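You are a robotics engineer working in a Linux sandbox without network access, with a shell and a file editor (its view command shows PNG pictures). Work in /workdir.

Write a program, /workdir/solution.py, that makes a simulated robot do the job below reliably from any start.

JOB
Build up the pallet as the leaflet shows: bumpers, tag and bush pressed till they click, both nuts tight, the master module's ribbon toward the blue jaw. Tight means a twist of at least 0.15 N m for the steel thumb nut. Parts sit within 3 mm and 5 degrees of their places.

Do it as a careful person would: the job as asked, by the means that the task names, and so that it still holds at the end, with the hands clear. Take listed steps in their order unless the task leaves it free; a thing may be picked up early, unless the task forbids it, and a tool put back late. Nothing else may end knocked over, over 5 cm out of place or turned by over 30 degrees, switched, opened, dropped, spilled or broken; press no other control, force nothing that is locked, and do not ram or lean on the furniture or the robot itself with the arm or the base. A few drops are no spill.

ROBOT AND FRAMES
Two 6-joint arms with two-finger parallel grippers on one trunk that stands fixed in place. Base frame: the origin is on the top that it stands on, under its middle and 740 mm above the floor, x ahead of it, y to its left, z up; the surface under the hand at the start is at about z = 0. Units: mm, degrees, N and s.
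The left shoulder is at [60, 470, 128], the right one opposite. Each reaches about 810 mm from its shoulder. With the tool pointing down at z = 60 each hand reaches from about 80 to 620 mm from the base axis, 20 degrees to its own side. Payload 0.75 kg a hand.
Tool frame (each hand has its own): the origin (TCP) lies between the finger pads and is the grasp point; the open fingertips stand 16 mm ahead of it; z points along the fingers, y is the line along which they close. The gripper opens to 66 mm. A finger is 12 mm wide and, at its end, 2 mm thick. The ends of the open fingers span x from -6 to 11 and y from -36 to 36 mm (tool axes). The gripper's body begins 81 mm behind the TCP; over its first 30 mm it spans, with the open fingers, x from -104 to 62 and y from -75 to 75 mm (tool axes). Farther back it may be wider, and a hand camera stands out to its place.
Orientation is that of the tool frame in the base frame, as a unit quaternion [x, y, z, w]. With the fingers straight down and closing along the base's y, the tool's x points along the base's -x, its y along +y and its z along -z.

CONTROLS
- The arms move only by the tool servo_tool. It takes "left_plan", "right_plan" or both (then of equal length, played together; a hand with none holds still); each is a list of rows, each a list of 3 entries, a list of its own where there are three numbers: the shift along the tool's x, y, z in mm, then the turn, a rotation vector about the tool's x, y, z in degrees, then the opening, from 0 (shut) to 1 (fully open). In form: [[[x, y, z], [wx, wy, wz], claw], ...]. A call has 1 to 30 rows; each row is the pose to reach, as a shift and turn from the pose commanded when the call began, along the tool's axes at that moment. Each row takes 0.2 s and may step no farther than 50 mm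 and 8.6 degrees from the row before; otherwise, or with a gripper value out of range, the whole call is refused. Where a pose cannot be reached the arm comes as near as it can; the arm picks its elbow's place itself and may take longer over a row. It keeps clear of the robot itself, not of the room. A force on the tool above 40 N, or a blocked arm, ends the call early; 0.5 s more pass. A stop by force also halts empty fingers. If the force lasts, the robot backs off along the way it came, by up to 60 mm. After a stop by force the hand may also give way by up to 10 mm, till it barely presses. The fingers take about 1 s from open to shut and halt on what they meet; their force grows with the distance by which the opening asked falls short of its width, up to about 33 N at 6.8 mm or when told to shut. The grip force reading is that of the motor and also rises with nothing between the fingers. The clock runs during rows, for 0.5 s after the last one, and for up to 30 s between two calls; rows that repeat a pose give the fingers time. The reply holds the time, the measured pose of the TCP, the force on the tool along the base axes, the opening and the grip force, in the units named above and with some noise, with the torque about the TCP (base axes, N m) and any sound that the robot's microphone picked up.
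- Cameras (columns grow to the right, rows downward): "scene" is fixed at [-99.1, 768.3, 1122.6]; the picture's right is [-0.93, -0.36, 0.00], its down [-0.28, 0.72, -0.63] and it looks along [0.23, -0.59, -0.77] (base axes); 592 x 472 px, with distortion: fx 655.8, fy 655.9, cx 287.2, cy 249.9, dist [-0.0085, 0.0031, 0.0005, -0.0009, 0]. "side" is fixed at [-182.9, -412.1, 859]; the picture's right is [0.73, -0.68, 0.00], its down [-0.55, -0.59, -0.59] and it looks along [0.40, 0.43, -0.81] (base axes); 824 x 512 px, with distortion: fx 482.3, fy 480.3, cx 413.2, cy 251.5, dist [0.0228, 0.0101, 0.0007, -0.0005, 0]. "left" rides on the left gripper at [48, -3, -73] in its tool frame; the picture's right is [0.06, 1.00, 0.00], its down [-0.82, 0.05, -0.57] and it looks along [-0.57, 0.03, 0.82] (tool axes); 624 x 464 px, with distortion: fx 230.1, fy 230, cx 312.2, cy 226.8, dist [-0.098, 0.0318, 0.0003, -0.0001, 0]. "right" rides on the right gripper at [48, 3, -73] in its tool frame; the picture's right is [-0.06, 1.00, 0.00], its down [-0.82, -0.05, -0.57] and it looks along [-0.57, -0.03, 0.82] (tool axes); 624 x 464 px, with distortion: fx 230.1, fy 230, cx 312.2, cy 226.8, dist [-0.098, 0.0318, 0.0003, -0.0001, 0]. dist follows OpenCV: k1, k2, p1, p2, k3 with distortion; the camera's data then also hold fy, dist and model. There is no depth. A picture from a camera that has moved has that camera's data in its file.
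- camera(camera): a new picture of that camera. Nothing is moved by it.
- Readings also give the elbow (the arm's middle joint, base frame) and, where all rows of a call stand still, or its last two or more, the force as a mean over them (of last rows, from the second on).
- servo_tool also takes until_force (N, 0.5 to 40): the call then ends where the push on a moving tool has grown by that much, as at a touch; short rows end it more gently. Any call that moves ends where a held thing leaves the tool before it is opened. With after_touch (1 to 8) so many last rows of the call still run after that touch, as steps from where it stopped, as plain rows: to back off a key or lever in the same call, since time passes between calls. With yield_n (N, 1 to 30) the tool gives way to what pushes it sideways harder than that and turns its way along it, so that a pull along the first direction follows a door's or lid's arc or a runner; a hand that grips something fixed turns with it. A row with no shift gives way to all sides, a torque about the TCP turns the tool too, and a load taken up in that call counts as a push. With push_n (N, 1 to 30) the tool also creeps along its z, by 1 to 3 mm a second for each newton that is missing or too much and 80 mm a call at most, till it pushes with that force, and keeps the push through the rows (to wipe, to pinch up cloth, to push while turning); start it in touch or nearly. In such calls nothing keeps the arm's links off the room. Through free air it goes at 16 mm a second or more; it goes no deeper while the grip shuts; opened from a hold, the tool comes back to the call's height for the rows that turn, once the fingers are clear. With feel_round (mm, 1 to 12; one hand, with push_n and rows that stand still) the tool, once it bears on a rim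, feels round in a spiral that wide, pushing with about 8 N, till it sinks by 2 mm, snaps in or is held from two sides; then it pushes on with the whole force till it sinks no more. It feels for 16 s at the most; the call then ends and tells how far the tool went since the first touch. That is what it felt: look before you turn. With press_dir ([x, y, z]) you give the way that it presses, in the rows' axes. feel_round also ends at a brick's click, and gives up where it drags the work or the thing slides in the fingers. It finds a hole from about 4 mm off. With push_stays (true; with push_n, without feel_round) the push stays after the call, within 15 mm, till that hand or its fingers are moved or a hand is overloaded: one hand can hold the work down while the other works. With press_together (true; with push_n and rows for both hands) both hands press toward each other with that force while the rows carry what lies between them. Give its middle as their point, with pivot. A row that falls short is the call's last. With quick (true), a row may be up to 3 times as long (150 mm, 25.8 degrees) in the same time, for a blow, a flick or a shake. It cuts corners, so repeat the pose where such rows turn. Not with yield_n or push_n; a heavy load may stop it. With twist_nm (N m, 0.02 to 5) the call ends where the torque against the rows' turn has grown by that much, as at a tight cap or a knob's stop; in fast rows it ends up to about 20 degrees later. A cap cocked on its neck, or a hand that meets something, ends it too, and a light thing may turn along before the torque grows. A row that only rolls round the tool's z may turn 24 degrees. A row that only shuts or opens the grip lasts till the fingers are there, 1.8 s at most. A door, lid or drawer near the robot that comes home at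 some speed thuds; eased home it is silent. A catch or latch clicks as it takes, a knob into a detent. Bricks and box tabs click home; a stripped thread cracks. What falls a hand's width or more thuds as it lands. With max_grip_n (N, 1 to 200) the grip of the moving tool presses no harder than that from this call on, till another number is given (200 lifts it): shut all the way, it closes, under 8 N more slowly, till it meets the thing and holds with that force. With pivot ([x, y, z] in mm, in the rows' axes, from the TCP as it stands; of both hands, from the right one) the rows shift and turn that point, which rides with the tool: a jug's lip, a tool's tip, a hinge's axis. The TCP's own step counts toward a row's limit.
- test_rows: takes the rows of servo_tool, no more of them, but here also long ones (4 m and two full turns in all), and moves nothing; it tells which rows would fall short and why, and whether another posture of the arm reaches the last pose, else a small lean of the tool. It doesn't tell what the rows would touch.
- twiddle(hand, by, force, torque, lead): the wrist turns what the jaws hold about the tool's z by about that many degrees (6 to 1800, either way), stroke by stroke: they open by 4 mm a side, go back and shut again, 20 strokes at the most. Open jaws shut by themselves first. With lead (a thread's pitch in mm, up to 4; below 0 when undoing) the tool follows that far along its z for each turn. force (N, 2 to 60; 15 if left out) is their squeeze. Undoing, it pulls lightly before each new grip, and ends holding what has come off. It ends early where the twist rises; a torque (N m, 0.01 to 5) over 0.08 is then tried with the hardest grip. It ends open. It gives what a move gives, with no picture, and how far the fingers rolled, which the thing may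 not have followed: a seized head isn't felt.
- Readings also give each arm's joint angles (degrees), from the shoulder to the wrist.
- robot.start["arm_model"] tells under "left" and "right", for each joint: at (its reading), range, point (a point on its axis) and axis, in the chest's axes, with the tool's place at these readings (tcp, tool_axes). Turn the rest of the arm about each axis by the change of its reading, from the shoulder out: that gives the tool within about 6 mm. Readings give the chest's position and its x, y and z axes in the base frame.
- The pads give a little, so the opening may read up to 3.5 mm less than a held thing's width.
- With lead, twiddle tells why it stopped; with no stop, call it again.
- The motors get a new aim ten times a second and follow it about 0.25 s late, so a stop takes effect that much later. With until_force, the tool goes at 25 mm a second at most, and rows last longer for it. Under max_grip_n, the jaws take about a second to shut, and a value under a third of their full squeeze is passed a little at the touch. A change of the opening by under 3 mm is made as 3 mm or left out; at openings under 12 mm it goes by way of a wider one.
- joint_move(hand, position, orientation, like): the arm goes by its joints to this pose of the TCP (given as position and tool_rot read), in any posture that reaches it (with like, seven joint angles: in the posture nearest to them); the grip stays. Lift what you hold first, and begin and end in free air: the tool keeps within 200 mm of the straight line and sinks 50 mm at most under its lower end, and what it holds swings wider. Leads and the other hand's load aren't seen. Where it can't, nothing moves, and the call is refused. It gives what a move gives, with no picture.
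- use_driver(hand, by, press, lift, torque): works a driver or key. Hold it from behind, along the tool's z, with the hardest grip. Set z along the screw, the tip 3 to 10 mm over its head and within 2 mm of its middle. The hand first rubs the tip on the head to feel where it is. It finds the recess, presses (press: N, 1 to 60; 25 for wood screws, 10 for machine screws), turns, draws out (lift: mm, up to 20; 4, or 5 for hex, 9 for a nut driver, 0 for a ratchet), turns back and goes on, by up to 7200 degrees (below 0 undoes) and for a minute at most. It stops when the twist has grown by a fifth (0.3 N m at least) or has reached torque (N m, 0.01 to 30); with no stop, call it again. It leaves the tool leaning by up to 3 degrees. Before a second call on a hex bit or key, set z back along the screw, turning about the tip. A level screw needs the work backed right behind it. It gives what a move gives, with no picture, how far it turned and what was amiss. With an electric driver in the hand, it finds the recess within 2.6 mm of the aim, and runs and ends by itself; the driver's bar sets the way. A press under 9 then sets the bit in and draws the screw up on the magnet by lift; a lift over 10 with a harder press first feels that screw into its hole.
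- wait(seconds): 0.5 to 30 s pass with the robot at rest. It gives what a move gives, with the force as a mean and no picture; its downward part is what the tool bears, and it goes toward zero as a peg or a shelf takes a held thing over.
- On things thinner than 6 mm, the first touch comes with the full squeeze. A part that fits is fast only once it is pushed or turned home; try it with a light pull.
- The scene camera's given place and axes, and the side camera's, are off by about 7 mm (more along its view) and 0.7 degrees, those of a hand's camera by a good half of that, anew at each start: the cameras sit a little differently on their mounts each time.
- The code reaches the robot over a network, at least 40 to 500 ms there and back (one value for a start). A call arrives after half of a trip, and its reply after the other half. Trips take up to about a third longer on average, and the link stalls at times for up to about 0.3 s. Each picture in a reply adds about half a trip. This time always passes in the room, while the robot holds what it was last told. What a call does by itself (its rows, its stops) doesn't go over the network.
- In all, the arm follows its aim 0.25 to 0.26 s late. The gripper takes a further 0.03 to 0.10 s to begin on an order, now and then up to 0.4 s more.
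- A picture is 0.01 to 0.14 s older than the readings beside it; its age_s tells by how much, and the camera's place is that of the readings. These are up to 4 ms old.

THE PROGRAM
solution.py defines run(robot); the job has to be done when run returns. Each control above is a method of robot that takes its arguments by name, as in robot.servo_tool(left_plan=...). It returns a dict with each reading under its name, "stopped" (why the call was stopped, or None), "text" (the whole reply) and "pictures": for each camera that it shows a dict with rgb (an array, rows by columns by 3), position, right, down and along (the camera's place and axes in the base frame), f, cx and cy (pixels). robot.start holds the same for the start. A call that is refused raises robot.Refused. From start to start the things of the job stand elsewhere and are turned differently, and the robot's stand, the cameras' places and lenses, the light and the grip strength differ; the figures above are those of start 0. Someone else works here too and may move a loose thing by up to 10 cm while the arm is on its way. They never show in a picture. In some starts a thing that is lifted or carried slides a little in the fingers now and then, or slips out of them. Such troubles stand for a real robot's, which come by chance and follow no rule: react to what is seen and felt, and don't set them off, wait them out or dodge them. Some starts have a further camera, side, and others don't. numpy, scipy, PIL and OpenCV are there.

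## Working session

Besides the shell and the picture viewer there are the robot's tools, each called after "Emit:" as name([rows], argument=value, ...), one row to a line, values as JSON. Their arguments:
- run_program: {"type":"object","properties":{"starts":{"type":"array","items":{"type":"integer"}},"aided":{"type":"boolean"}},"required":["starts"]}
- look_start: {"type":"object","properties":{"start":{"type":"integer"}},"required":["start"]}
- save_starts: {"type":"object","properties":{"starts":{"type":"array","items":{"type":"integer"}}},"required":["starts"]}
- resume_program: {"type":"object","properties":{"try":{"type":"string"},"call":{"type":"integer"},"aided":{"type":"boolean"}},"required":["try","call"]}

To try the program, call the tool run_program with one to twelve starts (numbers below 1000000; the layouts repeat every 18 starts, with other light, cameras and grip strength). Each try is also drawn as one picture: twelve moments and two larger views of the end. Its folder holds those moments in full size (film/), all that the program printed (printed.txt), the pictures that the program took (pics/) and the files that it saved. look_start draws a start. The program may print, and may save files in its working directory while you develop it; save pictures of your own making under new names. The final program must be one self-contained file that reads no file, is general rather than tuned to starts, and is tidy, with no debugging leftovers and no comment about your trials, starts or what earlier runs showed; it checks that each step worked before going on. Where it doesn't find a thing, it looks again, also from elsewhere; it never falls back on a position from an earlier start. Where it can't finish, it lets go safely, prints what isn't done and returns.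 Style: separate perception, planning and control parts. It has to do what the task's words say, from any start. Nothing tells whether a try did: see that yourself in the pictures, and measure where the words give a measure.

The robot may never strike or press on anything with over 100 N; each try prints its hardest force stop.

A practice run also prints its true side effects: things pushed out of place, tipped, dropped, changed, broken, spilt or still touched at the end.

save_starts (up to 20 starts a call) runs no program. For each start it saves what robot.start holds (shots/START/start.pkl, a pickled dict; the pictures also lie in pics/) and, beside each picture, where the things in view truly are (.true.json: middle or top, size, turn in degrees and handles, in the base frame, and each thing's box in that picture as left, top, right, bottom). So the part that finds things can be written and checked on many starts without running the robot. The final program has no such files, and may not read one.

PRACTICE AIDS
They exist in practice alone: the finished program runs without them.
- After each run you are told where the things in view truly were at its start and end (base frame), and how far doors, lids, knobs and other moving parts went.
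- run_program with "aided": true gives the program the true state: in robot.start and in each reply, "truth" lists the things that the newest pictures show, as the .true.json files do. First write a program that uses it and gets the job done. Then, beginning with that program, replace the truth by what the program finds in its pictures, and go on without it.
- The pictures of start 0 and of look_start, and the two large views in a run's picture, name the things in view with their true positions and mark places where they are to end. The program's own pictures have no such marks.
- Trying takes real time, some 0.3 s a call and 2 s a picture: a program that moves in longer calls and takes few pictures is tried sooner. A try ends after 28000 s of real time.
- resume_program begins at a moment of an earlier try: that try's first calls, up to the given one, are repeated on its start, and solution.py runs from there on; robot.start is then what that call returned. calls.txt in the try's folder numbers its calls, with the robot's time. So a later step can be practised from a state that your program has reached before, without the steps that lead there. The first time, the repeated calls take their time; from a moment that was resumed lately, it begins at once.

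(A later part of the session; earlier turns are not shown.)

```bash
cd /workdir; ls; wc -l src/*; cat dev/build.sh; cat src/10_geometry.py src/20_models.py src/25_parts.py
```

```text
dev
pics
runs
shots
solution.py
src
start0
  257 src/10_geometry.py
   47 src/20_models.py
  146 src/25_parts.py
  181 src/30_edges.py
  105 src/40_calibration.py
  185 src/45_views.py
  171 src/47_workplace.py
  167 src/50_planning.py
  197 src/60_arm.py
  240 src/70_hand.py
  213 src/80_builder.py
 1909 total
#!/bin/bash
# build.sh main_file : solution.py = sources + given main
cd /workdir; cat src/[0-8]*.py $@ > solution.py; python3 -c "import ast;ast.parse(open('solution.py').read())"
import cv2
import numpy as np
from scipy.spatial import ConvexHull
from scipy.spatial.transform import Rotation

# ======================================================================================
# Geometry. A pose is a 4 x 4 matrix, a twist is (shift in mm, turn in degrees).
# ======================================================================================

RAD = np.pi / 180


def pose(position=(0, 0, 0), rotation=None):
    T = np.eye(4)
    T[:3, 3] = position
    if rotation is not None:
        T[:3, :3] = rotation
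    return T


def turn(vector):
    return cv2.Rodrigues(np.asarray(vector, float) * RAD)[0]


def turn_vector(rotation):
    return Rotation.from_matrix(rotation).as_rotvec(degrees=True)


def flat_pose(x, y, z=0.0, yaw=0.0):
    return pose((x, y, z), turn((0, 0, yaw)))


def inverse(T):
    return pose(-T[:3, :3].T @ T[:3, 3], T[:3, :3].T)


def carry(T, points):
    return np.asarray(points, float) @ T[:3, :3].T + T[:3, 3]


def nudged(T, twist):
    """The pose shifted along and turned about its own axes."""
    return T @ pose(twist[:3], turn(twist[3:]))


def twist_between(A, B):
    """The twist in A's axes that takes A to B."""
    D = inverse(A) @ B
    return np.r_[D[:3, 3], turn_vector(D[:3, :3])]


def cross_matrix(v):
    return np.array([[0, -v[2], v[1]], [v[2], 0, -v[0]], [-v[1], v[0], 0]])


def twist_map(T):
    """Takes a twist in T's own axes to the same motion in the axes that T is given in."""
    R = T[:3, :3]
    return np.block([[R, cross_matrix(T[:3, 3]) @ R * RAD], [np.zeros((3, 3)), R]])


def yaw_of(T):
    return np.arctan2(T[1, 0] - T[0, 1], T[0, 0] + T[1, 1]) / RAD


def tilt_of(T):
    return np.arccos(np.clip(T[2, 2], -1, 1)) / RAD


def wrap(angle, period=360.0):
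    return (angle + period / 2) % period - period / 2


def norm(v):
    return float(np.linalg.norm(v))


class Shape:
    """A rigid thing: the edges that a camera can see of it and the solids that hide things."""

    def __init__(self):
        self.lines, self.circles, self.flanks = [], [], []
        self.drums, self.hulls = [], []

    def line(self, a, b):
        self.lines.append((np.array(a, float), np.array(b, float)))
        return self

    def circle(self, x, y, z, radius):
        self.circles.append((x, y, z, radius))
        return self

    def rectangle(self, x, y, z, length, width):
        corners = [(x + i * length / 2, y + j * width / 2, z)
                   for i, j in ((-1, -1), (1, -1), (1, 1), (-1, 1))]
        for k in range(4):
            self.line(corners[k], corners[(k + 1) % 4])
        return self

    def hull(self, points):
        self.hulls.append(np.unique(ConvexHull(points).equations.round(6), axis=0))
        return self

    def drum(self, x, y, bottom, top, radius, edges="top side foot"):
        self.drums.append((x, y, bottom, top, radius))
        if "top" in edges:
            self.circle(x, y, top, radius)
        if "foot" in edges:
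            self.circle(x, y, bottom, radius)
        if "side" in edges:
            self.flanks.append((x, y, bottom, top, radius))
        return self

    def block(self, x, y, bottom, top, length, width, edges="top side foot"):
        plan = [(x + i * length / 2, y + j * width / 2) for i in (-1, 1) for j in (-1, 1)]
        self.hull([(a, b, z) for a, b in plan for z in (bottom, top)])
        if "top" in edges:
            self.rectangle(x, y, top, length, width)
        if "foot" in edges:
            self.rectangle(x, y, bottom, length, width)
        if "side" in edges:
            for a, b in plan:
                self.line((a, b, bottom), (a, b, top))
        return self

    def add(self, other, placed):
        """Takes in another shape that stands upright at the given pose."""
        def moved(x, y):
            return tuple(carry(placed, (x, y, 0))[:2])
        lift, back = placed[2, 3], inverse(placed)
        self.lines += [(carry(placed, a), carry(placed, b)) for a, b in other.lines]
        self.circles += [(*moved(x, y), z + lift, r) for x, y, z, r in other.circles]
        for own, theirs in ((self.flanks, other.flanks), (self.drums, other.drums)):
            own += [(*moved(x, y), low + lift, high + lift, r) for x, y, low, high, r in theirs]
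        self.hulls += [planes @ back for planes in other.hulls]
        return self

    def edge_points(self, eye, pitch):
        """Points on the edges, `pitch` radians apart as seen from `eye`, with their tangents
        and the number of their edge."""
        lines = list(self.lines)
        for x, y, bottom, top, radius in self.flanks:
            reach = np.hypot(eye[0] - x, eye[1] - y)
            if reach > 1.2 * radius:
                bearing, spread = np.arctan2(eye[1] - y, eye[0] - x), np.arccos(radius / reach)
                for angle in (bearing - spread, bearing + spread):
                    a, b = x + radius * np.cos(angle), y + radius * np.sin(angle)
                    lines.append((np.array([a, b, bottom]), np.array([a, b, top])))
        points, tangents = [], []
        for a, b in lines:
            sight = (a + b) / 2 - eye
            count = int(norm(np.cross(b - a, sight)) / (sight @ sight) / pitch)
            share = np.arange(1, count) / max(count, 1)
            points.append(a + share[:, None] * (b - a))
            tangents.append(np.tile((b - a) / norm(b - a), (len(share), 1)))
        for x, y, z, radius in self.circles:
            count = max(8, int(2 * np.pi * radius / norm(eye - (x, y, z)) / pitch))
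            angle = np.arange(count) * 2 * np.pi / count
            spokes = np.c_[np.cos(angle), np.sin(angle), np.zeros(count)]
            points.append(spokes * radius + (x, y, z))
            tangents.append(np.cross((0, 0, 1), spokes))
        numbers = np.repeat(np.arange(len(points)), [len(p) for p in points])
        return np.vstack(points), np.vstack(tangents), numbers

    def hides(self, points, eye, margin):
        """Whether the solids, grown by `margin`, lie between each point and the eye."""
        ray = eye - points
        ray = np.where(np.abs(ray) < 1e-9, 1e-9, ray)
        hidden = np.zeros(len(points), bool)
        for x, y, bottom, top, radius in self.drums:
            offset = points[:, :2] - (x, y)
            a, b = (ray[:, :2] ** 2).sum(1), (offset * ray[:, :2]).sum(1)
            square = b * b - a * ((offset ** 2).sum(1) - (radius + margin) ** 2)
            root = np.sqrt(np.maximum(square, 0))
            ends = (np.array([[bottom - margin], [top + margin]]) - points[:, 2]) / ray[:, 2]
            enter = np.maximum.reduce([(-b - root) / a, ends.min(0), np.zeros(len(a))])
            leave = np.minimum.reduce([(-b + root) / a, ends.max(0), np.ones(len(a))])
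            hidden |= enter < leave
        for planes in self.hulls:
            rate = ray @ planes[:, :3].T
            rate = np.where(np.abs(rate) < 1e-9, 1e-9, rate)
            meet = (margin - planes[:, 3] - points @ planes[:, :3].T) / rate
            enter = np.where(rate < 0, meet, 0).max(1).clip(0, None)
            leave = np.where(rate > 0, meet, 1).min(1).clip(None, 1)
            hidden |= enter < leave
        return hidden

    def clearance(self, points):
        """About how far each point lies outside the solids."""
        gap = np.full(len(points), np.inf)
        for x, y, bottom, top, radius in self.drums:
            sideways = np.hypot(points[:, 0] - x, points[:, 1] - y) - radius
            gap = np.minimum(gap, np.maximum.reduce([sideways, points[:, 2] - top,
                                                     bottom - points[:, 2]]))
        for planes in self.hulls:
            gap = np.minimum(gap, (points @ planes[:, :3].T + planes[:, 3]).max(1))
        return gap


class Chain:
    """The six moving joints of an arm."""

    JOINTS = [0, 1, 3, 4, 5, 6]
    REACH = 599.0       # from the shoulder to the wrist, with the elbow still a little bent

    def __init__(self, model, chest):
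        self.rest = np.array(model["at"], float)[self.JOINTS]
        self.limits = np.array(model["range"], float)[self.JOINTS]
        self.points = np.array(model["point"], float)[self.JOINTS] + chest
        axes = np.array(model["axis"], float)[self.JOINTS]
        self.axes = axes / np.linalg.norm(axes, axis=1, keepdims=True)
        self.tool = pose(np.array(model["tcp"]) + chest,
                         Rotation.from_matrix(np.array(model["tool_axes"]).T).as_matrix())
        self.shoulder = self.points[1]
        self.wrist = carry(inverse(self.tool), self.points[4])
        self.roll_sign = np.sign(self.axes[5] @ self.tool[:3, 2])

    def forward(self, angles):
        """The tool's pose, and its twist in base axes for a degree of each joint."""
        R, shift = np.eye(3), np.zeros(3)
        axes, points = np.empty((6, 3)), np.empty((6, 3))
        for k in range(6):
            axes[k], points[k] = R @ self.axes[k], R @ self.points[k] + shift
            R = R @ turn(self.axes[k] * (angles[k] - self.rest[k]))
            shift = points[k] - R @ self.points[k]
        T = pose(shift, R) @ self.tool
        return T, np.vstack([np.cross(axes, T[:3, 3] - points).T * RAD, axes.T])

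    def place(self, angles):
        return self.forward(angles)[0]

    def slack(self, goal):
        """How much farther out the goal could lie."""
        offset = carry(goal, self.wrist) - self.shoulder
        return np.sqrt(max(self.REACH ** 2 - offset[2] ** 2, 0)) - norm(offset[:2])

    def solve(self, goal, angles):
        """The joint angles near the given ones that reach the goal, or come near it."""
        outward = turn((0, 0, self.heading(carry(goal, self.wrist))))[:, 0]
        goal = pose(outward * min(self.slack(goal), 0)) @ goal
        angles = np.array(angles, float)
        for _ in range(60):
            T, J = self.forward(angles)
            miss = np.r_[goal[:3, 3] - T[:3, 3], turn_vector(goal[:3, :3] @ T[:3, :3].T)]
            step = np.linalg.solve(J.T @ J + 1e-4 * np.eye(6), J.T @ miss)
            size = np.abs(step).max()
            angles += step * min(1.0, 15 / max(size, 1e-9))
            angles[2] = max(angles[2], 20.0)
            if size < 1e-3:
                break
        return angles

    def heading(self, position):
        return np.arctan2(position[1] - self.shoulder[1], position[0] - self.shoulder[0]) / RAD

    def span(self, position):
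        return norm(np.asarray(position)[:2] - self.shoulder[:2])


# ======================================================================================
# What is known beforehand: the gripper, the pallet and the parts (mm)
# ======================================================================================

DOWN = pose(rotation=np.diag([-1.0, 1.0, -1.0]))
FULL_OPENING = 66.0
TIP_Z = 16.0        # the fingertips along the tool's z
TIP_X = 3.4         # the middle of their ends along the tool's x


def hand_pose(position, yaw, lean=(0, 0, 0)):
    """The tool pointing down, then leant about the base's axes. At yaw 0 its camera looks
    ahead."""
    return pose(position, turn(lean) @ turn((0, 0, yaw))) @ DOWN


def gripper_shape(opening):
    shape = Shape()
    for side in (1, -1):
        def at(x, y, z):
            return x, side * (opening / 2 + y), z
        shape.line(at(8.35, 2.02, 16), at(15.55, 17.79, -20))
        shape.line(at(8.35, -0.08, 16), at(-1.44, -0.08, 16))
        shape.line(at(-1.44, -0.08, 16), at(-21.62, 5.6, -39))
        shape.hull([at(x, y, 16) for x in (8.35, -1.44) for y in (0, 2)]
                   + [at(x, y, -45) for x in (20.5, -23.8) for y in (6.2, 28.7)])
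        shape.hull([at(x, y, -31) for x in (18.5, -20) for y in (4.8, 24)]
                   + [at(x, y, z) for x in (26.5, -35) for y in (6, 42) for z in (-38, -100)])
    return shape


DECK = 14.0         # the pallet's top


def pallet_shape():
    shape = Shape().block(0, 0, 2, DECK - 0.8, 159.6, 159.6)
    for i in (1, -1):
        for j in (1, -1):
            shape.drum(66 * i, 66 * j, DECK, 22, 4, "").circle(66 * i, 66 * j, 23, 2.9)
        shape.drum(58 * i, 0, DECK, 43, 3, "").drum(58 * i, 0, 43, 48.5, 3, "side")
        shape.circle(58 * i, 0, 49.3, 2.7)
    for x in (17, 35):
        shape.drum(x, -58, DECK, 21.5, 2, "").circle(x, -58, 23, 1.15)
    shape.drum(-26, -58, DECK, 17.9, 15.3, "top").drum(0, 58, DECK, 17.9, 14.35, "top")
    return shape.circle(-70, -38, DECK + 0.1, 4.5)


def insert_shape():
    shape = Shape().block(0, 0, 0, 9.8, 44, 32, "foot").rectangle(0, 0, 13.5, 44, 32)
    for i in (1, -1):
        shape.block(20 * i, 0, 0, 13.3, 4, 32, "").block(0, 14 * i, 0, 13.3, 44, 4, "")
        shape.circle(10 * i, 0, 9.8, 2.5)
        for j in (1, -1):
            shape.line((22 * i, 16 * j, 0), (22 * i, 16 * j, 13.5))
    return shape


def plate_shape():
    shape = Shape().block(0, 0, 0, 8, 142, 54).circle(-62, -19, 8, 4.4)
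    for x, y in ((-21.75, 0), (-1.75, 0), (19.25, 9), (19.25, -9)):
        shape.drum(x, y, 8, 17, 2, "")
    return shape.circle(58, 0, 8, 3.5).circle(-58, 0, 8, 3.5)


def module_shape():
    shape = Shape().block(0, 0, 0, 2.6, 33.8, 21.8, "foot").block(0, 0, 2.6, 11, 32, 20)
    shape.drum(3.8, 0, 11, 15, 8, "").drum(3.8, 0, 15, 26.3, 4.8, "top")
    return shape.block(11, 2, 11, 25, 7, 5, "").rectangle(-10.2, 4.2, 11, 10.3, 7)


class Paint:
    """Spots on a part and the ranges of their warmth (red against blue), greenness and
    brightness."""

    def __init__(self, x, y, z, radius, warmth, green, bright=(0, 255)):
        angle = np.arange(12) * np.pi / 6
        self.spots = np.c_[x + radius * np.cos(angle), y + radius * np.sin(angle), np.full(12, z)]
        self.ranges = np.array([warmth, green, bright], float)

    def suits(self, colour):
        red, green, blue = colour
        total = red + green + blue + 1e-3
        measures = np.array([(red - blue) / total, (green - (red + blue) / 2) / total, total / 3])
        return bool(((measures >= self.ranges[:, 0]) & (measures <= self.ranges[:, 1])).all())


GREY = (-0.07, 0.09), (-0.04, 0.04), (75, 255)
BLUE = (-0.5, -0.17), (-0.12, 0.02)
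ORANGE = (0.18, 0.6), (-0.12, 0.085)


class Kind:
    """A kind of part. `face` is the height of the face it is known by from above, `period`
    the turn after which it looks the same (0: it is round), `width` what lies between the
    fingers, which close along its y, and `hold` the fingertips' height above its foot.
    A sighting counts if the share `least` of its edges is borne out."""

    def __init__(self, name, shape, paints, least, size, face, period, width, hold):
        self.name, self.shape, self.paints, self.least = name, shape, paints, least
        self.length, self.breadth, self.height = size
        self.face, self.period, self.width, self.hold = face, period, width, hold
        self.radius = np.hypot(*size[:2]) / 2 if period else size[0] / 2


BUMPER = Kind("corner bumper",
              Shape().drum(0, 0, 0, 12.9, 12.0).drum(0, 0, 12.9, 14, 11.1, ""),
              [Paint(0, 0, 14, 6, (0.1, 0.5), (0.055, 0.2))], 0.55, (24, 24, 14), 13, 0, 24, 3.5)
TARGET = Kind("switch target",
              Shape().block(0, 0, 0, 11.9, 30, 14).circle(9, 0, 11.9, 2.5).circle(-9, 0, 11.9, 2.5),
              [Paint(0, 0, 12, 4, *GREY)], 0.6, (30, 14, 12), 12, 180, 14, 3)
TAG = Kind("data tag",
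           Shape().drum(0, 0, 0, 12, 11.9).circle(0, 0, 13, 8.1).circle(0, 0, 13, 6.3),
           [Paint(0, 0, 13, 10, *BLUE)], 0.55, (24, 24, 13), 13, 0, 24, 5.5)
BUSH = Kind("sleeve bush", Shape().drum(0, 0, 0, 14, 10.85).circle(0, 0, 14, 9.1),
            [Paint(0, 0, 14, 10, (0.04, 0.4), (0.01, 0.12))], 0.55, (22, 22, 14), 14, 0, 22, 5.5)
PILLAR = Kind("spacer pillar", Shape().drum(0, 0, 0, 20, 8.9).circle(0, 0, 20, 3.3),
              [Paint(0, 0, 20, 6, (-0.03, 0.15), (-0.02, 0.06), (120, 255))],
              0.52, (18, 18, 20), 20, 0, 18, 5)
PLATE = Kind("nest plate", plate_shape(),
             [Paint(0, 0, 8, 24, *GREY), Paint(-62, -19, 8, 1.5, (0.12, 0.6), (-0.15, 0.085))],
             0.42, (142, 54, 17), 8, 360, 54, 2)
NUT = Kind("steel thumb nut", Shape().drum(0, 0, 4.5, 15, 12.3).circle(0, 0, 15, 3.1),
           [Paint(0, 0, 15, 8, *GREY)], 0.42, (26, 26, 15), 15, 0, 26, 4)
JAW = Kind("jaw block",
           Shape().block(0, 0, 0, 20.8, 15, 30).circle(0, 9, 20.8, 2.5).circle(0, -9, 20.8, 2.5),
           [Paint(0, 0, 21, 4, *BLUE)], 0.55, (15, 30, 21), 21, 180, 30, 6)
INSERT = Kind("nest insert", insert_shape(), [Paint(0, 0, 9.8, 5, *ORANGE)],
              0.55, (44, 32, 14), 12, 180, 32, 3)
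MODULE = Kind("master module", module_shape(),
              [Paint(0, 0, 11, 9.5, (0.08, 0.6), (-0.25, 0.01)),
               Paint(-10.2, 4.2, 11, 2.5, (-0.07, 0.16), (-0.07, 0.04), (90, 255)),
               Paint(-10.5, -5, 11, 2.5, (-0.1, 0.15), (0.01, 0.4), (0, 130))],
              0.45, (34, 22, 27), 11, 360, 20, 5.5)
SLEEVE = Kind("lens sleeve", Shape().drum(0, 0, 0, 22.5, 7.35),
              [Paint(0, 0, 22.5, 4, (-0.12, 0.12), (-0.06, 0.06), (0, 100))],
              0.66, (15, 15, 23), 22.5, 0, 15, 13)
KINDS = (BUMPER, TARGET, TAG, BUSH, PILLAR, PLATE, NUT, JAW, INSERT, MODULE, SLEEVE)


class Part:
    """A part with its pose in the base frame, the covariance of that pose, and how well
    the last picture of it bore the pose out."""

    def __init__(self, kind, placed, spread, support):
        self.kind, self.pose, self.spread, self.support = kind, placed, spread, support

    @property
    def position(self):
        return self.pose[:3, 3]


class Held:
    """A part between the fingers: its pose in the tool's axes, as meant and as it is."""

    def __init__(self, kind, meant, actual):
        self.kind, self.meant, self.pose = kind, meant, actual
        self.pose = self.squared()

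    def squared(self):
        """The pose, with the part flat against the fingers and midway between them."""
        return nudged(self.meant, twist_between(self.meant, self.pose) * (1, 0, 1, 0, 1, 0))


class Step:
    """A part's seat in the pallet's axes, the height at which the part first meets what
    guides it there, how it is finished, and the earlier step whose part carries the seat."""

    def __init__(self, kind, seat, entry, finish=None, host=None):
        self.kind, self.seat, self.entry = kind, pose(seat), entry
        self.finish, self.host = finish, host

    def __str__(self):
        return "{} at ({:g}, {:g})".format(self.kind.name, *self.seat[:2, 3])


def leaflet():
    """The leaflet's stages in their order. Within a stage the order is free."""
    bush = Step(BUSH, (0, 58, DECK), 17.9, "click")
    plate = Step(PLATE, (0, 0, 34), 49.3)
    insert = Step(INSERT, (-11.75, 0, 42), 51, host=plate)
    return [[Step(BUMPER, (x, y, DECK), 23, "click") for x in (-66, 66) for y in (-66, 66)],
            [Step(TARGET, (26, -58, DECK), 23)],
            [Step(TAG, (-26, -58, DECK), 17.9, "click")],
            [bush],
            [Step(PILLAR, (x, 0, DECK), 49.3) for x in (-58, 58)],
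            [plate],
            [Step(NUT, (x, 0, 42), 49.3, "screw") for x in (-58, 58)],
            [insert],
            [Step(JAW, (19.25, 0, 42), 51, host=plate)],
            [Step(MODULE, (-11.75, 0, 51.8), 55.5, host=insert)],
            [Step(SLEEVE, (0, 58, 17), 28, host=bush)]]
```

```bash
cd /workdir; cat src/60_arm.py src/70_hand.py
```

```text
# ======================================================================================
# Control: one arm
# ======================================================================================

class Arm:
    """Moves the tool to true poses. Each joint trails its aim by an amount that depends on
    the way it last went, so the aim is set joint by joint, with that play taken up."""

    ROW_MM, ROW_DEG = 46.0, 8.0

    def __init__(self, robot, side, chain, calibration):
        self.robot, self.side, self.chain, self.calibration = robot, side, chain, calibration
        self.opening = FULL_OPENING
        self.read(robot.start)
        self.aim = self.angles.copy()
        self.bias = np.zeros(6)
        self.sounds = []

    # ---- readings

    def read(self, reply):
        side = self.side
        self.reply = reply
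        told = np.array(reply[side + "_joint angles"], float)[Chain.JOINTS]
        T, J = self.chain.forward(told)
        rotation = Rotation.from_quat(reply[side + "_tool_rot"]).as_matrix()
        miss = np.r_[reply[side + "_position"] - T[:3, 3], turn_vector(rotation @ T[:3, :3].T)]
        weight = np.array([1, 1, 1, 1.5, 1.5, 1.5])[:, None]
        self.angles = told + np.linalg.solve(J.T @ (weight * J) + 2 * np.eye(6),
                                             (weight * J).T @ miss)
        self.width = float(reply[side + "_gripper_width"])
        self.grip_force = float(reply[side + "_gripper_force"])
        self.force = np.array(reply[side + "_wrist_force"], float)
        self.torque = np.array(reply[side + "_torque"], float)
        return reply

    def listen(self, reply):
        if reply.get("heard"):
            self.sounds.append(str(reply["heard"]))

    def view_in(self, reply):
        return View(Picture(reply["pictures"][self.side]), self.calibration, self.side,
                    self.angles, self.width)

    def look(self):
        reply = self.robot.camera(camera=self.side)
        self.robot.note(angles=self.angles, width=self.width, side=self.side, cal=self.calibration.values.copy())  #dev
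        self.listen(reply)
        return self.view_in(reply)

    @property
    def tool(self):
        return self.calibration.tool(self.side, self.angles)

    def angles_for(self, goal, near):
        """The readings at which the tool is truly at the goal."""
        offsets = self.calibration.offsets(self.side, near)
        true = self.chain.solve(goal, near + offsets)
        return true - self.calibration.offsets(self.side, true - offsets)

    # ---- the joints' play

    def play(self, angles):
        """How far each joint stands from its aim when it rises, and when it falls."""
        shoulder, elbow = -self.chain.forward(angles)[1][2, 1:3] / RAD / 300
        rising = np.array([-0.18, 0.12 * shoulder - 0.15, -0.1, -0.18, -0.3, -0.25])
        falling = np.array([0.15, 1.58 * shoulder + 0.1, 0.9 * elbow, 0.2, 0.25, 0.2])
        return rising + self.bias, falling + self.bias

    def learn_play(self, before):
        rising, falling = self.play(self.angles)
        lag, went = self.angles - self.aim, self.angles - before
        edge = np.where(went > 0, rising, falling)
        moved = np.abs(went) > (0.1, 0.25, 0.25, 0.4, 0.4, 0.4)
        self.bias += 0.7 * np.where(moved, lag - edge, lag - np.clip(lag, rising, falling))

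    def resync(self):
        """After the robot has changed its aim by itself."""
        self.bias[:] = 0
        self.aim = self.angles - np.mean(self.play(self.angles), axis=0)

    # ---- moving

    def servo(self, twists, aim, **options):
        """Plays rows that end at the given joint aim; tells whether nothing stopped them."""
        claw = float(np.clip(self.opening / FULL_OPENING, 0, 1))
        rows = [[t[:3].tolist(), t[3:].tolist(), claw] for t in twists]
        reply = self.read(self.robot.servo_tool(**{self.side + "_plan": rows}, **options))
        self.aim = aim
        self.listen(reply)
        if reply["stopped"] or any("out of reach" in key for key in reply):
            self.resync()
            return False
        return True

    def send(self, aims):
        """Plays a list of joint aims as rows."""
        steps, last = [], self.aim
        for aim in aims:
            step = twist_between(self.chain.place(last), self.chain.place(aim))
            count = int(max(norm(step[:3]) / self.ROW_MM, norm(step[3:]) / self.ROW_DEG)) + 1
            steps += [last + (aim - last) * (k + 1) / count for k in range(count)]
            last = aim
        for first in range(0, len(steps), 30):
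            origin = self.chain.place(self.aim)
            twists = [twist_between(origin, self.chain.place(aim))
                      for aim in steps[first:first + 30]]
            if not self.servo(twists, steps[first:first + 30][-1]):
                return False
        return True

    def aims_along(self, path, ignore):
        """Aims that lead the joints through a list of readings; the first takes up play."""
        aims, here, aim = [], self.angles, self.aim
        for angles in path:
            change = angles - here
            going = np.abs(change) > ignore
            lag = np.where(change > 0, *self.play(angles))
            if not aims:
                aims.append(np.where(going, here - lag, aim))
            here = np.where(going, angles, here)
            aim = np.where(going, angles - lag, aim)
            aims.append(aim)
        return aims

    def path_to(self, goals, speed):
        """Readings along straight lines through the goals, with the wrist kept in range."""
        path, start, angles = [], self.tool, self.angles
        for goal in goals:
            ends = []
            for T in (start, goal):
                yaw = yaw_of(T @ DOWN)
                lean = turn_vector(T[:3, :3] @ hand_pose((0, 0, 0), yaw)[:3, :3].T)
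                ends.append(np.r_[T[:3, 3], lean, wrap(yaw - self.chain.heading(T[:3, 3]))])
            change = twist_between(start, goal)
            count = int(max(norm(change[:3]) / speed, norm(change[3:]) / 6.0,
                            abs(ends[1][6] - ends[0][6]) / 7.0)) + 1
            for k in range(count):
                mix = ends[0] + (ends[1] - ends[0]) * (k + 1) / count
                T = hand_pose(mix[:3], mix[6] + self.chain.heading(mix[:3]))
                angles = self.angles_for(pose(mix[:3], turn(mix[3:6]) @ T[:3, :3]), angles)
                path.append(angles)
            start = goal
        return path

    def move(self, *goals, speed=30.0, opening=None, rest=1):
        """Goes through the goals in free air; tells whether nothing stopped the arm."""
        if opening is not None:
            self.opening = opening
        path = self.path_to(goals, speed)
        before = path[-2] if len(path) > 1 else self.angles
        aims = self.aims_along(path, (0.02, 0.04, 0.04, 0.1, 0.1, 0.1))
        done = self.send(aims + aims[-1:] * rest)
        if done:
            self.learn_play(before)
        return done

    def nudge(self, shift, spin=0.0):
        """Adds a small shift and turn about the upright, both in base axes, to the aim."""
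        J = self.chain.forward(self.angles + self.calibration.offsets(self.side, self.angles))[1]
        change = np.linalg.solve(J, np.r_[shift, 0, 0, spin])
        aim = self.aim + change
        reversed_aim = self.angles + change - np.where(change > 0, *self.play(self.angles))
        if np.sign(change[0]) * (reversed_aim[0] - aim[0]) > 0 and abs(change[0]) > 0.06:
            aim[0] = reversed_aim[0]
        return self.send([aim])

    @property
    def rolled(self):
        """How far the wrist is rolled about the tool's z, which points down."""
        return self.chain.roll_sign * self.angles[5]

    def roll(self, by, pace=22.0, **options):
        shares = np.linspace(0, 1, int(abs(by) / pace) + 2)[1:]
        return self.servo(np.outer(shares, (0, 0, 0, 0, 0, by)),
                          self.aim + (0, 0, 0, 0, 0, self.chain.roll_sign * by), **options)

    def push(self, newtons):
        """Pushes along the tool's z."""
        self.servo(np.zeros((6, 6)), self.aim, push_n=newtons)
        self.resync()

    def relax(self):
        """Stops pressing on whatever the tool touches."""
        return self.send([self.angles - np.mean(self.play(self.angles), axis=0)])

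    def set_opening(self, opening):
        self.opening = opening
        return self.send([self.aim])

    def bearing(self):
        """The upward force on the tool, as the shoulder's torque tells it."""
        wrist = carry(self.tool, self.chain.wrist) - self.chain.shoulder
        outward = wrist[:2] / norm(wrist[:2])
        return self.force[2] - self.force[:2] @ outward * wrist[2] / norm(wrist[:2])


# ======================================================================================
# Control: what a hand does with parts
# ======================================================================================

class Setback(Exception):
    """Something went other than planned; what was under way has to be begun afresh."""


def raised(T, by):
    return pose((0, 0, by)) @ T


class Hand:
    CLEARANCE = 18.0        # between what is carried and what it passes over
    STIFFNESS = 2.0         # of the arm against a push from below, N per mm
    SWING = 160.0           # how far the wrist rolls either way in a stroke
    PITCH = 1.0             # of the studs' thread
    TIGHT = 0.23            # N m as read, which includes the wrist's friction
    OFFSETS = ((0, 0), (0, 0), (1.1, 0), (-1.1, 0), (0, 1.1), (0, -1.1), (0, 0), (2, 0), (-2, 0))

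    def __init__(self, arm, workplace):
        self.arm, self.workplace = arm, workplace
        self.held = None
        self.unloaded = 0.0     # what the arm reads as its bearing in free air

    # ---- moving

    def checked(self, done):
        if self.held and self.arm.width < self.held.kind.width - 5:
            kind, self.held = self.held.kind, None
            raise Setback("the {} slipped out of the fingers".format(kind.name))
        if not done:
            raise Setback("the arm was stopped: {}".format(self.arm.reply["stopped"]))

    def go(self, *goals, **options):
        self.checked(self.arm.move(*goals, **options))
        self.unloaded = self.arm.bearing()

    def travel(self, goal, opening=None):
        """Goes up, across and down, clear of all that lies on the way."""
        start, hanging, radius = self.arm.tool, TIP_Z, 55.0
        if self.held:
            hanging, radius = self.held.pose[2, 3] + 2, max(radius, self.held.kind.radius + 15)
        level = self.workplace.top_along(start[:3, 3], goal[:3, 3], radius)
        level += hanging + self.CLEARANCE
        if start[2, 3] < level - 4:
            self.go(raised(start, level - start[2, 3]), speed=20, rest=0)
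        over = raised(goal, max(level - goal[2, 3], 0))
        self.go(over, speed=36, opening=opening)
        if level > goal[2, 3]:
            self.go(goal, speed=20)

    def load(self):
        return self.arm.bearing() - self.unloaded

    def miss(self, goal):
        """The shift and the turn about the upright from the goal to the held part, or to
        the tool if none is held."""
        here = self.arm.tool @ self.held.pose if self.held else self.arm.tool
        return here[:3, 3] - goal[:3, 3], yaw_of(here @ inverse(goal))

    def lower(self, goal, most, stride=2.5, patience=3, gate=None):
        """Steps down to the goal, steering towards it and pressing with about `most` newtons
        at most; ends at a click, too. It passes the height `gate` only when well in line.
        Returns how far above the goal it ended."""
        sounds = len(self.arm.sounds)
        for _ in range(30):
            (x, y, height), spin = self.miss(goal)
            spare = most - self.load()
            patience -= spare < 1.5
            trace("  low", np.r_[x, y, height, spin], self.load(), self.arm.tool[2, 3] - self.arm.calibration.tool(self.arm.side, self.arm.aim)[2, 3], self.arm.sounds[sounds:])  #dev
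            if height < 0.4 or patience < 0 or self.clicked(sounds):
                break
            down = min(stride, height + 0.6, max(spare / self.STIFFNESS, -1))
            if gate is not None and height > gate and np.hypot(x, y) > 1.5:
                down = min(down, max(height - gate - 2, 0))
            self.checked(self.arm.nudge((-x, -y, -down), -spin))
        return self.miss(goal)[0][2]

    def settle(self, goal):
        """Brings the tool close to a goal in free air."""
        self.go(goal, speed=5)
        for _ in range(4):
            shift = self.miss(goal)[0]
            trace("  centre", shift)  #dev
            if norm(shift * (1, 1, 0.5)) < 1.0:
                break
            self.checked(self.arm.nudge(-shift))

    def clicked(self, since):
        return any("snap" in sound for sound in self.arm.sounds[since:])

    # ---- taking and letting go

    def confirm(self, part, slip):
        view = self.arm.look()
        if not self.workplace.see_again(view, part, slip):
            self.workplace.loose.remove(part)
            self.workplace.see_parts(view, [part.kind])
            raise Setback("the {} isn't where it was seen".format(part.kind.name))

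    def pick(self, transfer):
        part, kind = transfer.part, transfer.part.kind
        turned = flat_pose(0, 0, 0, transfer.source_turn)

        def grasp(height=0.0):
            return raised(grasp_on(kind, part.pose @ turned, transfer.grip), height)

        opening = min(kind.width + PICK_GAP, FULL_OPENING)
        self.travel(grasp(60), opening)
        self.confirm(part, 4.0)
        self.go(grasp(kind.height - kind.hold + 8))
        self.confirm(part, 1.0)
        self.go(grasp(2.5), speed=10)
        self.lower(grasp(), 6, patience=0)
        self.arm.set_opening(0)
        trace("closed", self.arm.width, twist_between(grasp(), self.arm.tool))  #dev
        self.workplace.loose.remove(part)
        if not -4.5 < self.arm.width - kind.width < 2:
            self.arm.set_opening(opening)
            raise Setback("the fingers didn't close on the {}".format(kind.name))
        self.held = Held(kind, inverse(grasp_on(kind, np.eye(4), transfer.grip)),
                         inverse(self.arm.tool) @ part.pose @ turned)

    def let_go(self):
        kind, self.held = self.held.kind, None
        self.arm.relax()
        self.arm.set_opening(min(kind.width + RELEASE_GAP, FULL_OPENING))
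        self.go(raised(self.arm.tool, kind.height + 18), speed=12)

    def holding_at(self, goal, height=0.0):
        """The tool's pose that puts the held part at this height over the goal."""
        return raised(goal, height) @ inverse(self.held.pose)

    def set_down(self, spot):
        kind = self.held.kind
        self.travel(self.holding_at(spot, 25))
        self.workplace.see_held(self.arm.look(), self.held)
        self.go(self.holding_at(spot, 9), speed=8)
        self.lower(raised(spot, -15), 5, patience=0)
        part = Part(kind, self.arm.tool @ self.held.pose, variances(1, 1, 1, 1, 1, 1), 1.0)
        self.workplace.loose.append(part)
        self.let_go()

    # ---- mounting

    def look_at(self, step):
        """Measures the held part, the pallet and the step's seat in one picture."""
        view, workplace, in_hand = self.arm.look(), self.workplace, []
        if self.held:
            if not workplace.see_held(view, self.held):
                raise Setback("the {} doesn't lie right in the fingers".format(step.kind.name))
            in_hand = [(self.held.kind.shape, view.tool @ self.held.pose)]
        if not workplace.see_pallet(view, in_hand):
            raise Setback("the pallet isn't where it was seen")
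        if step.host:
            workplace.see_host(view, step, in_hand)
        return view

    def insert(self, step, seat_turn):
        """Brings the held part onto its guides and down to its seat; a nut is given its
        first turn."""
        def seat(x=0.0, y=0.0):
            return self.workplace.seat(step) @ flat_pose(0, 0, 0, seat_turn) @ pose((x, y, 0))

        entry, threaded = step.entry - step.seat[2, 3], step.finish == "screw"
        self.travel(self.holding_at(seat(), entry + 22))
        self.workplace.calibration.loosen(0, self.arm.side)
        self.look_at(step)
        for offset in self.OFFSETS:
            self.go(self.holding_at(seat(*offset), entry + 11), speed=12)
            self.go(self.holding_at(seat(*offset), entry + 4), speed=5)
            self.look_at(step)
            goal = raised(seat(*offset), entry - 4)
            short = self.lower(goal, 7, patience=2, gate=4)
            if short < 1.9 or threaded and short < 4.5 and norm(self.miss(goal)[0][:2]) < 1.2:
                break
            self.arm.relax()
            if threaded:
                self.arm.roll(-10)
            self.go(raised(self.arm.tool, 8), speed=8)
        else:
            raise Setback("the {} doesn't go in".format(step))
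        if threaded:
            self.arm.roll(min(self.SWING - self.arm.rolled, 180), pace=12, twist_nm=0.15)
        else:
            self.lower(raised(seat(*offset), -6), 18 if step.finish == "click" else 6, 4.0, 1)

    def press(self, step, turn_by):
        """Presses on the top of a part with both fingertips."""
        def top(height):
            seat = self.workplace.seat(step) @ flat_pose(0, 0, 0, turn_by)
            return seat @ pose((TIP_X, 0, step.kind.height + TIP_Z + height)) @ DOWN

        self.travel(top(22), step.kind.width - 5)
        self.look_at(step)
        self.go(top(6), speed=5)
        self.lower(top(-8), 9, patience=1, gate=9)
        self.arm.push(30)
        trace("pushed", self.miss(top(0))[0], self.arm.bearing(), self.arm.reply.get("heard"))  #dev
        self.arm.relax()
        self.go(raised(self.arm.tool, 28), speed=12, opening=step.kind.width + RELEASE_GAP)

    def screw(self, step):
        """Turns a nut down stroke by stroke; tells whether a fresh grip found it tight."""
        arm, kind, tight = self.arm, step.kind, False
        height = step.entry - step.seat[2, 3] - 1.5

        def grip(above=0.0):
            middle = self.workplace.seat(step)[:3, 3]
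            middle[2] += max(height, 0) + kind.hold + 1.5 + TIP_Z + above
            return hand_pose(middle, arm.chain.heading(middle) + self.SWING)

        self.travel(grip(25), kind.width + RELEASE_GAP)
        self.look_at(step)
        for _ in range(14):
            self.settle(grip())
            arm.opening = 0
            arm.relax()
            if arm.width < kind.width - 6:
                break
            start = arm.rolled
            arm.roll(8, pace=2)
            tight = arm.torque[2] > self.TIGHT
            trace("test", arm.torque[2], arm.width, height)  #dev
            if not tight:
                arm.roll(self.SWING - arm.rolled, pace=15, twist_nm=0.15)
            height -= self.PITCH * (arm.rolled - start) / 360
            trace("stroke", arm.rolled - start, arm.torque[2], arm.width, self.miss(grip())[0])  #dev
            arm.relax()
            arm.set_opening(kind.width + RELEASE_GAP)
            if tight:
                break
            arm.roll(-self.SWING - arm.rolled)
            self.look_at(step)
        arm.set_opening(kind.width + RELEASE_GAP)
        self.go(raised(arm.tool, 30), speed=12)
        return tight
```

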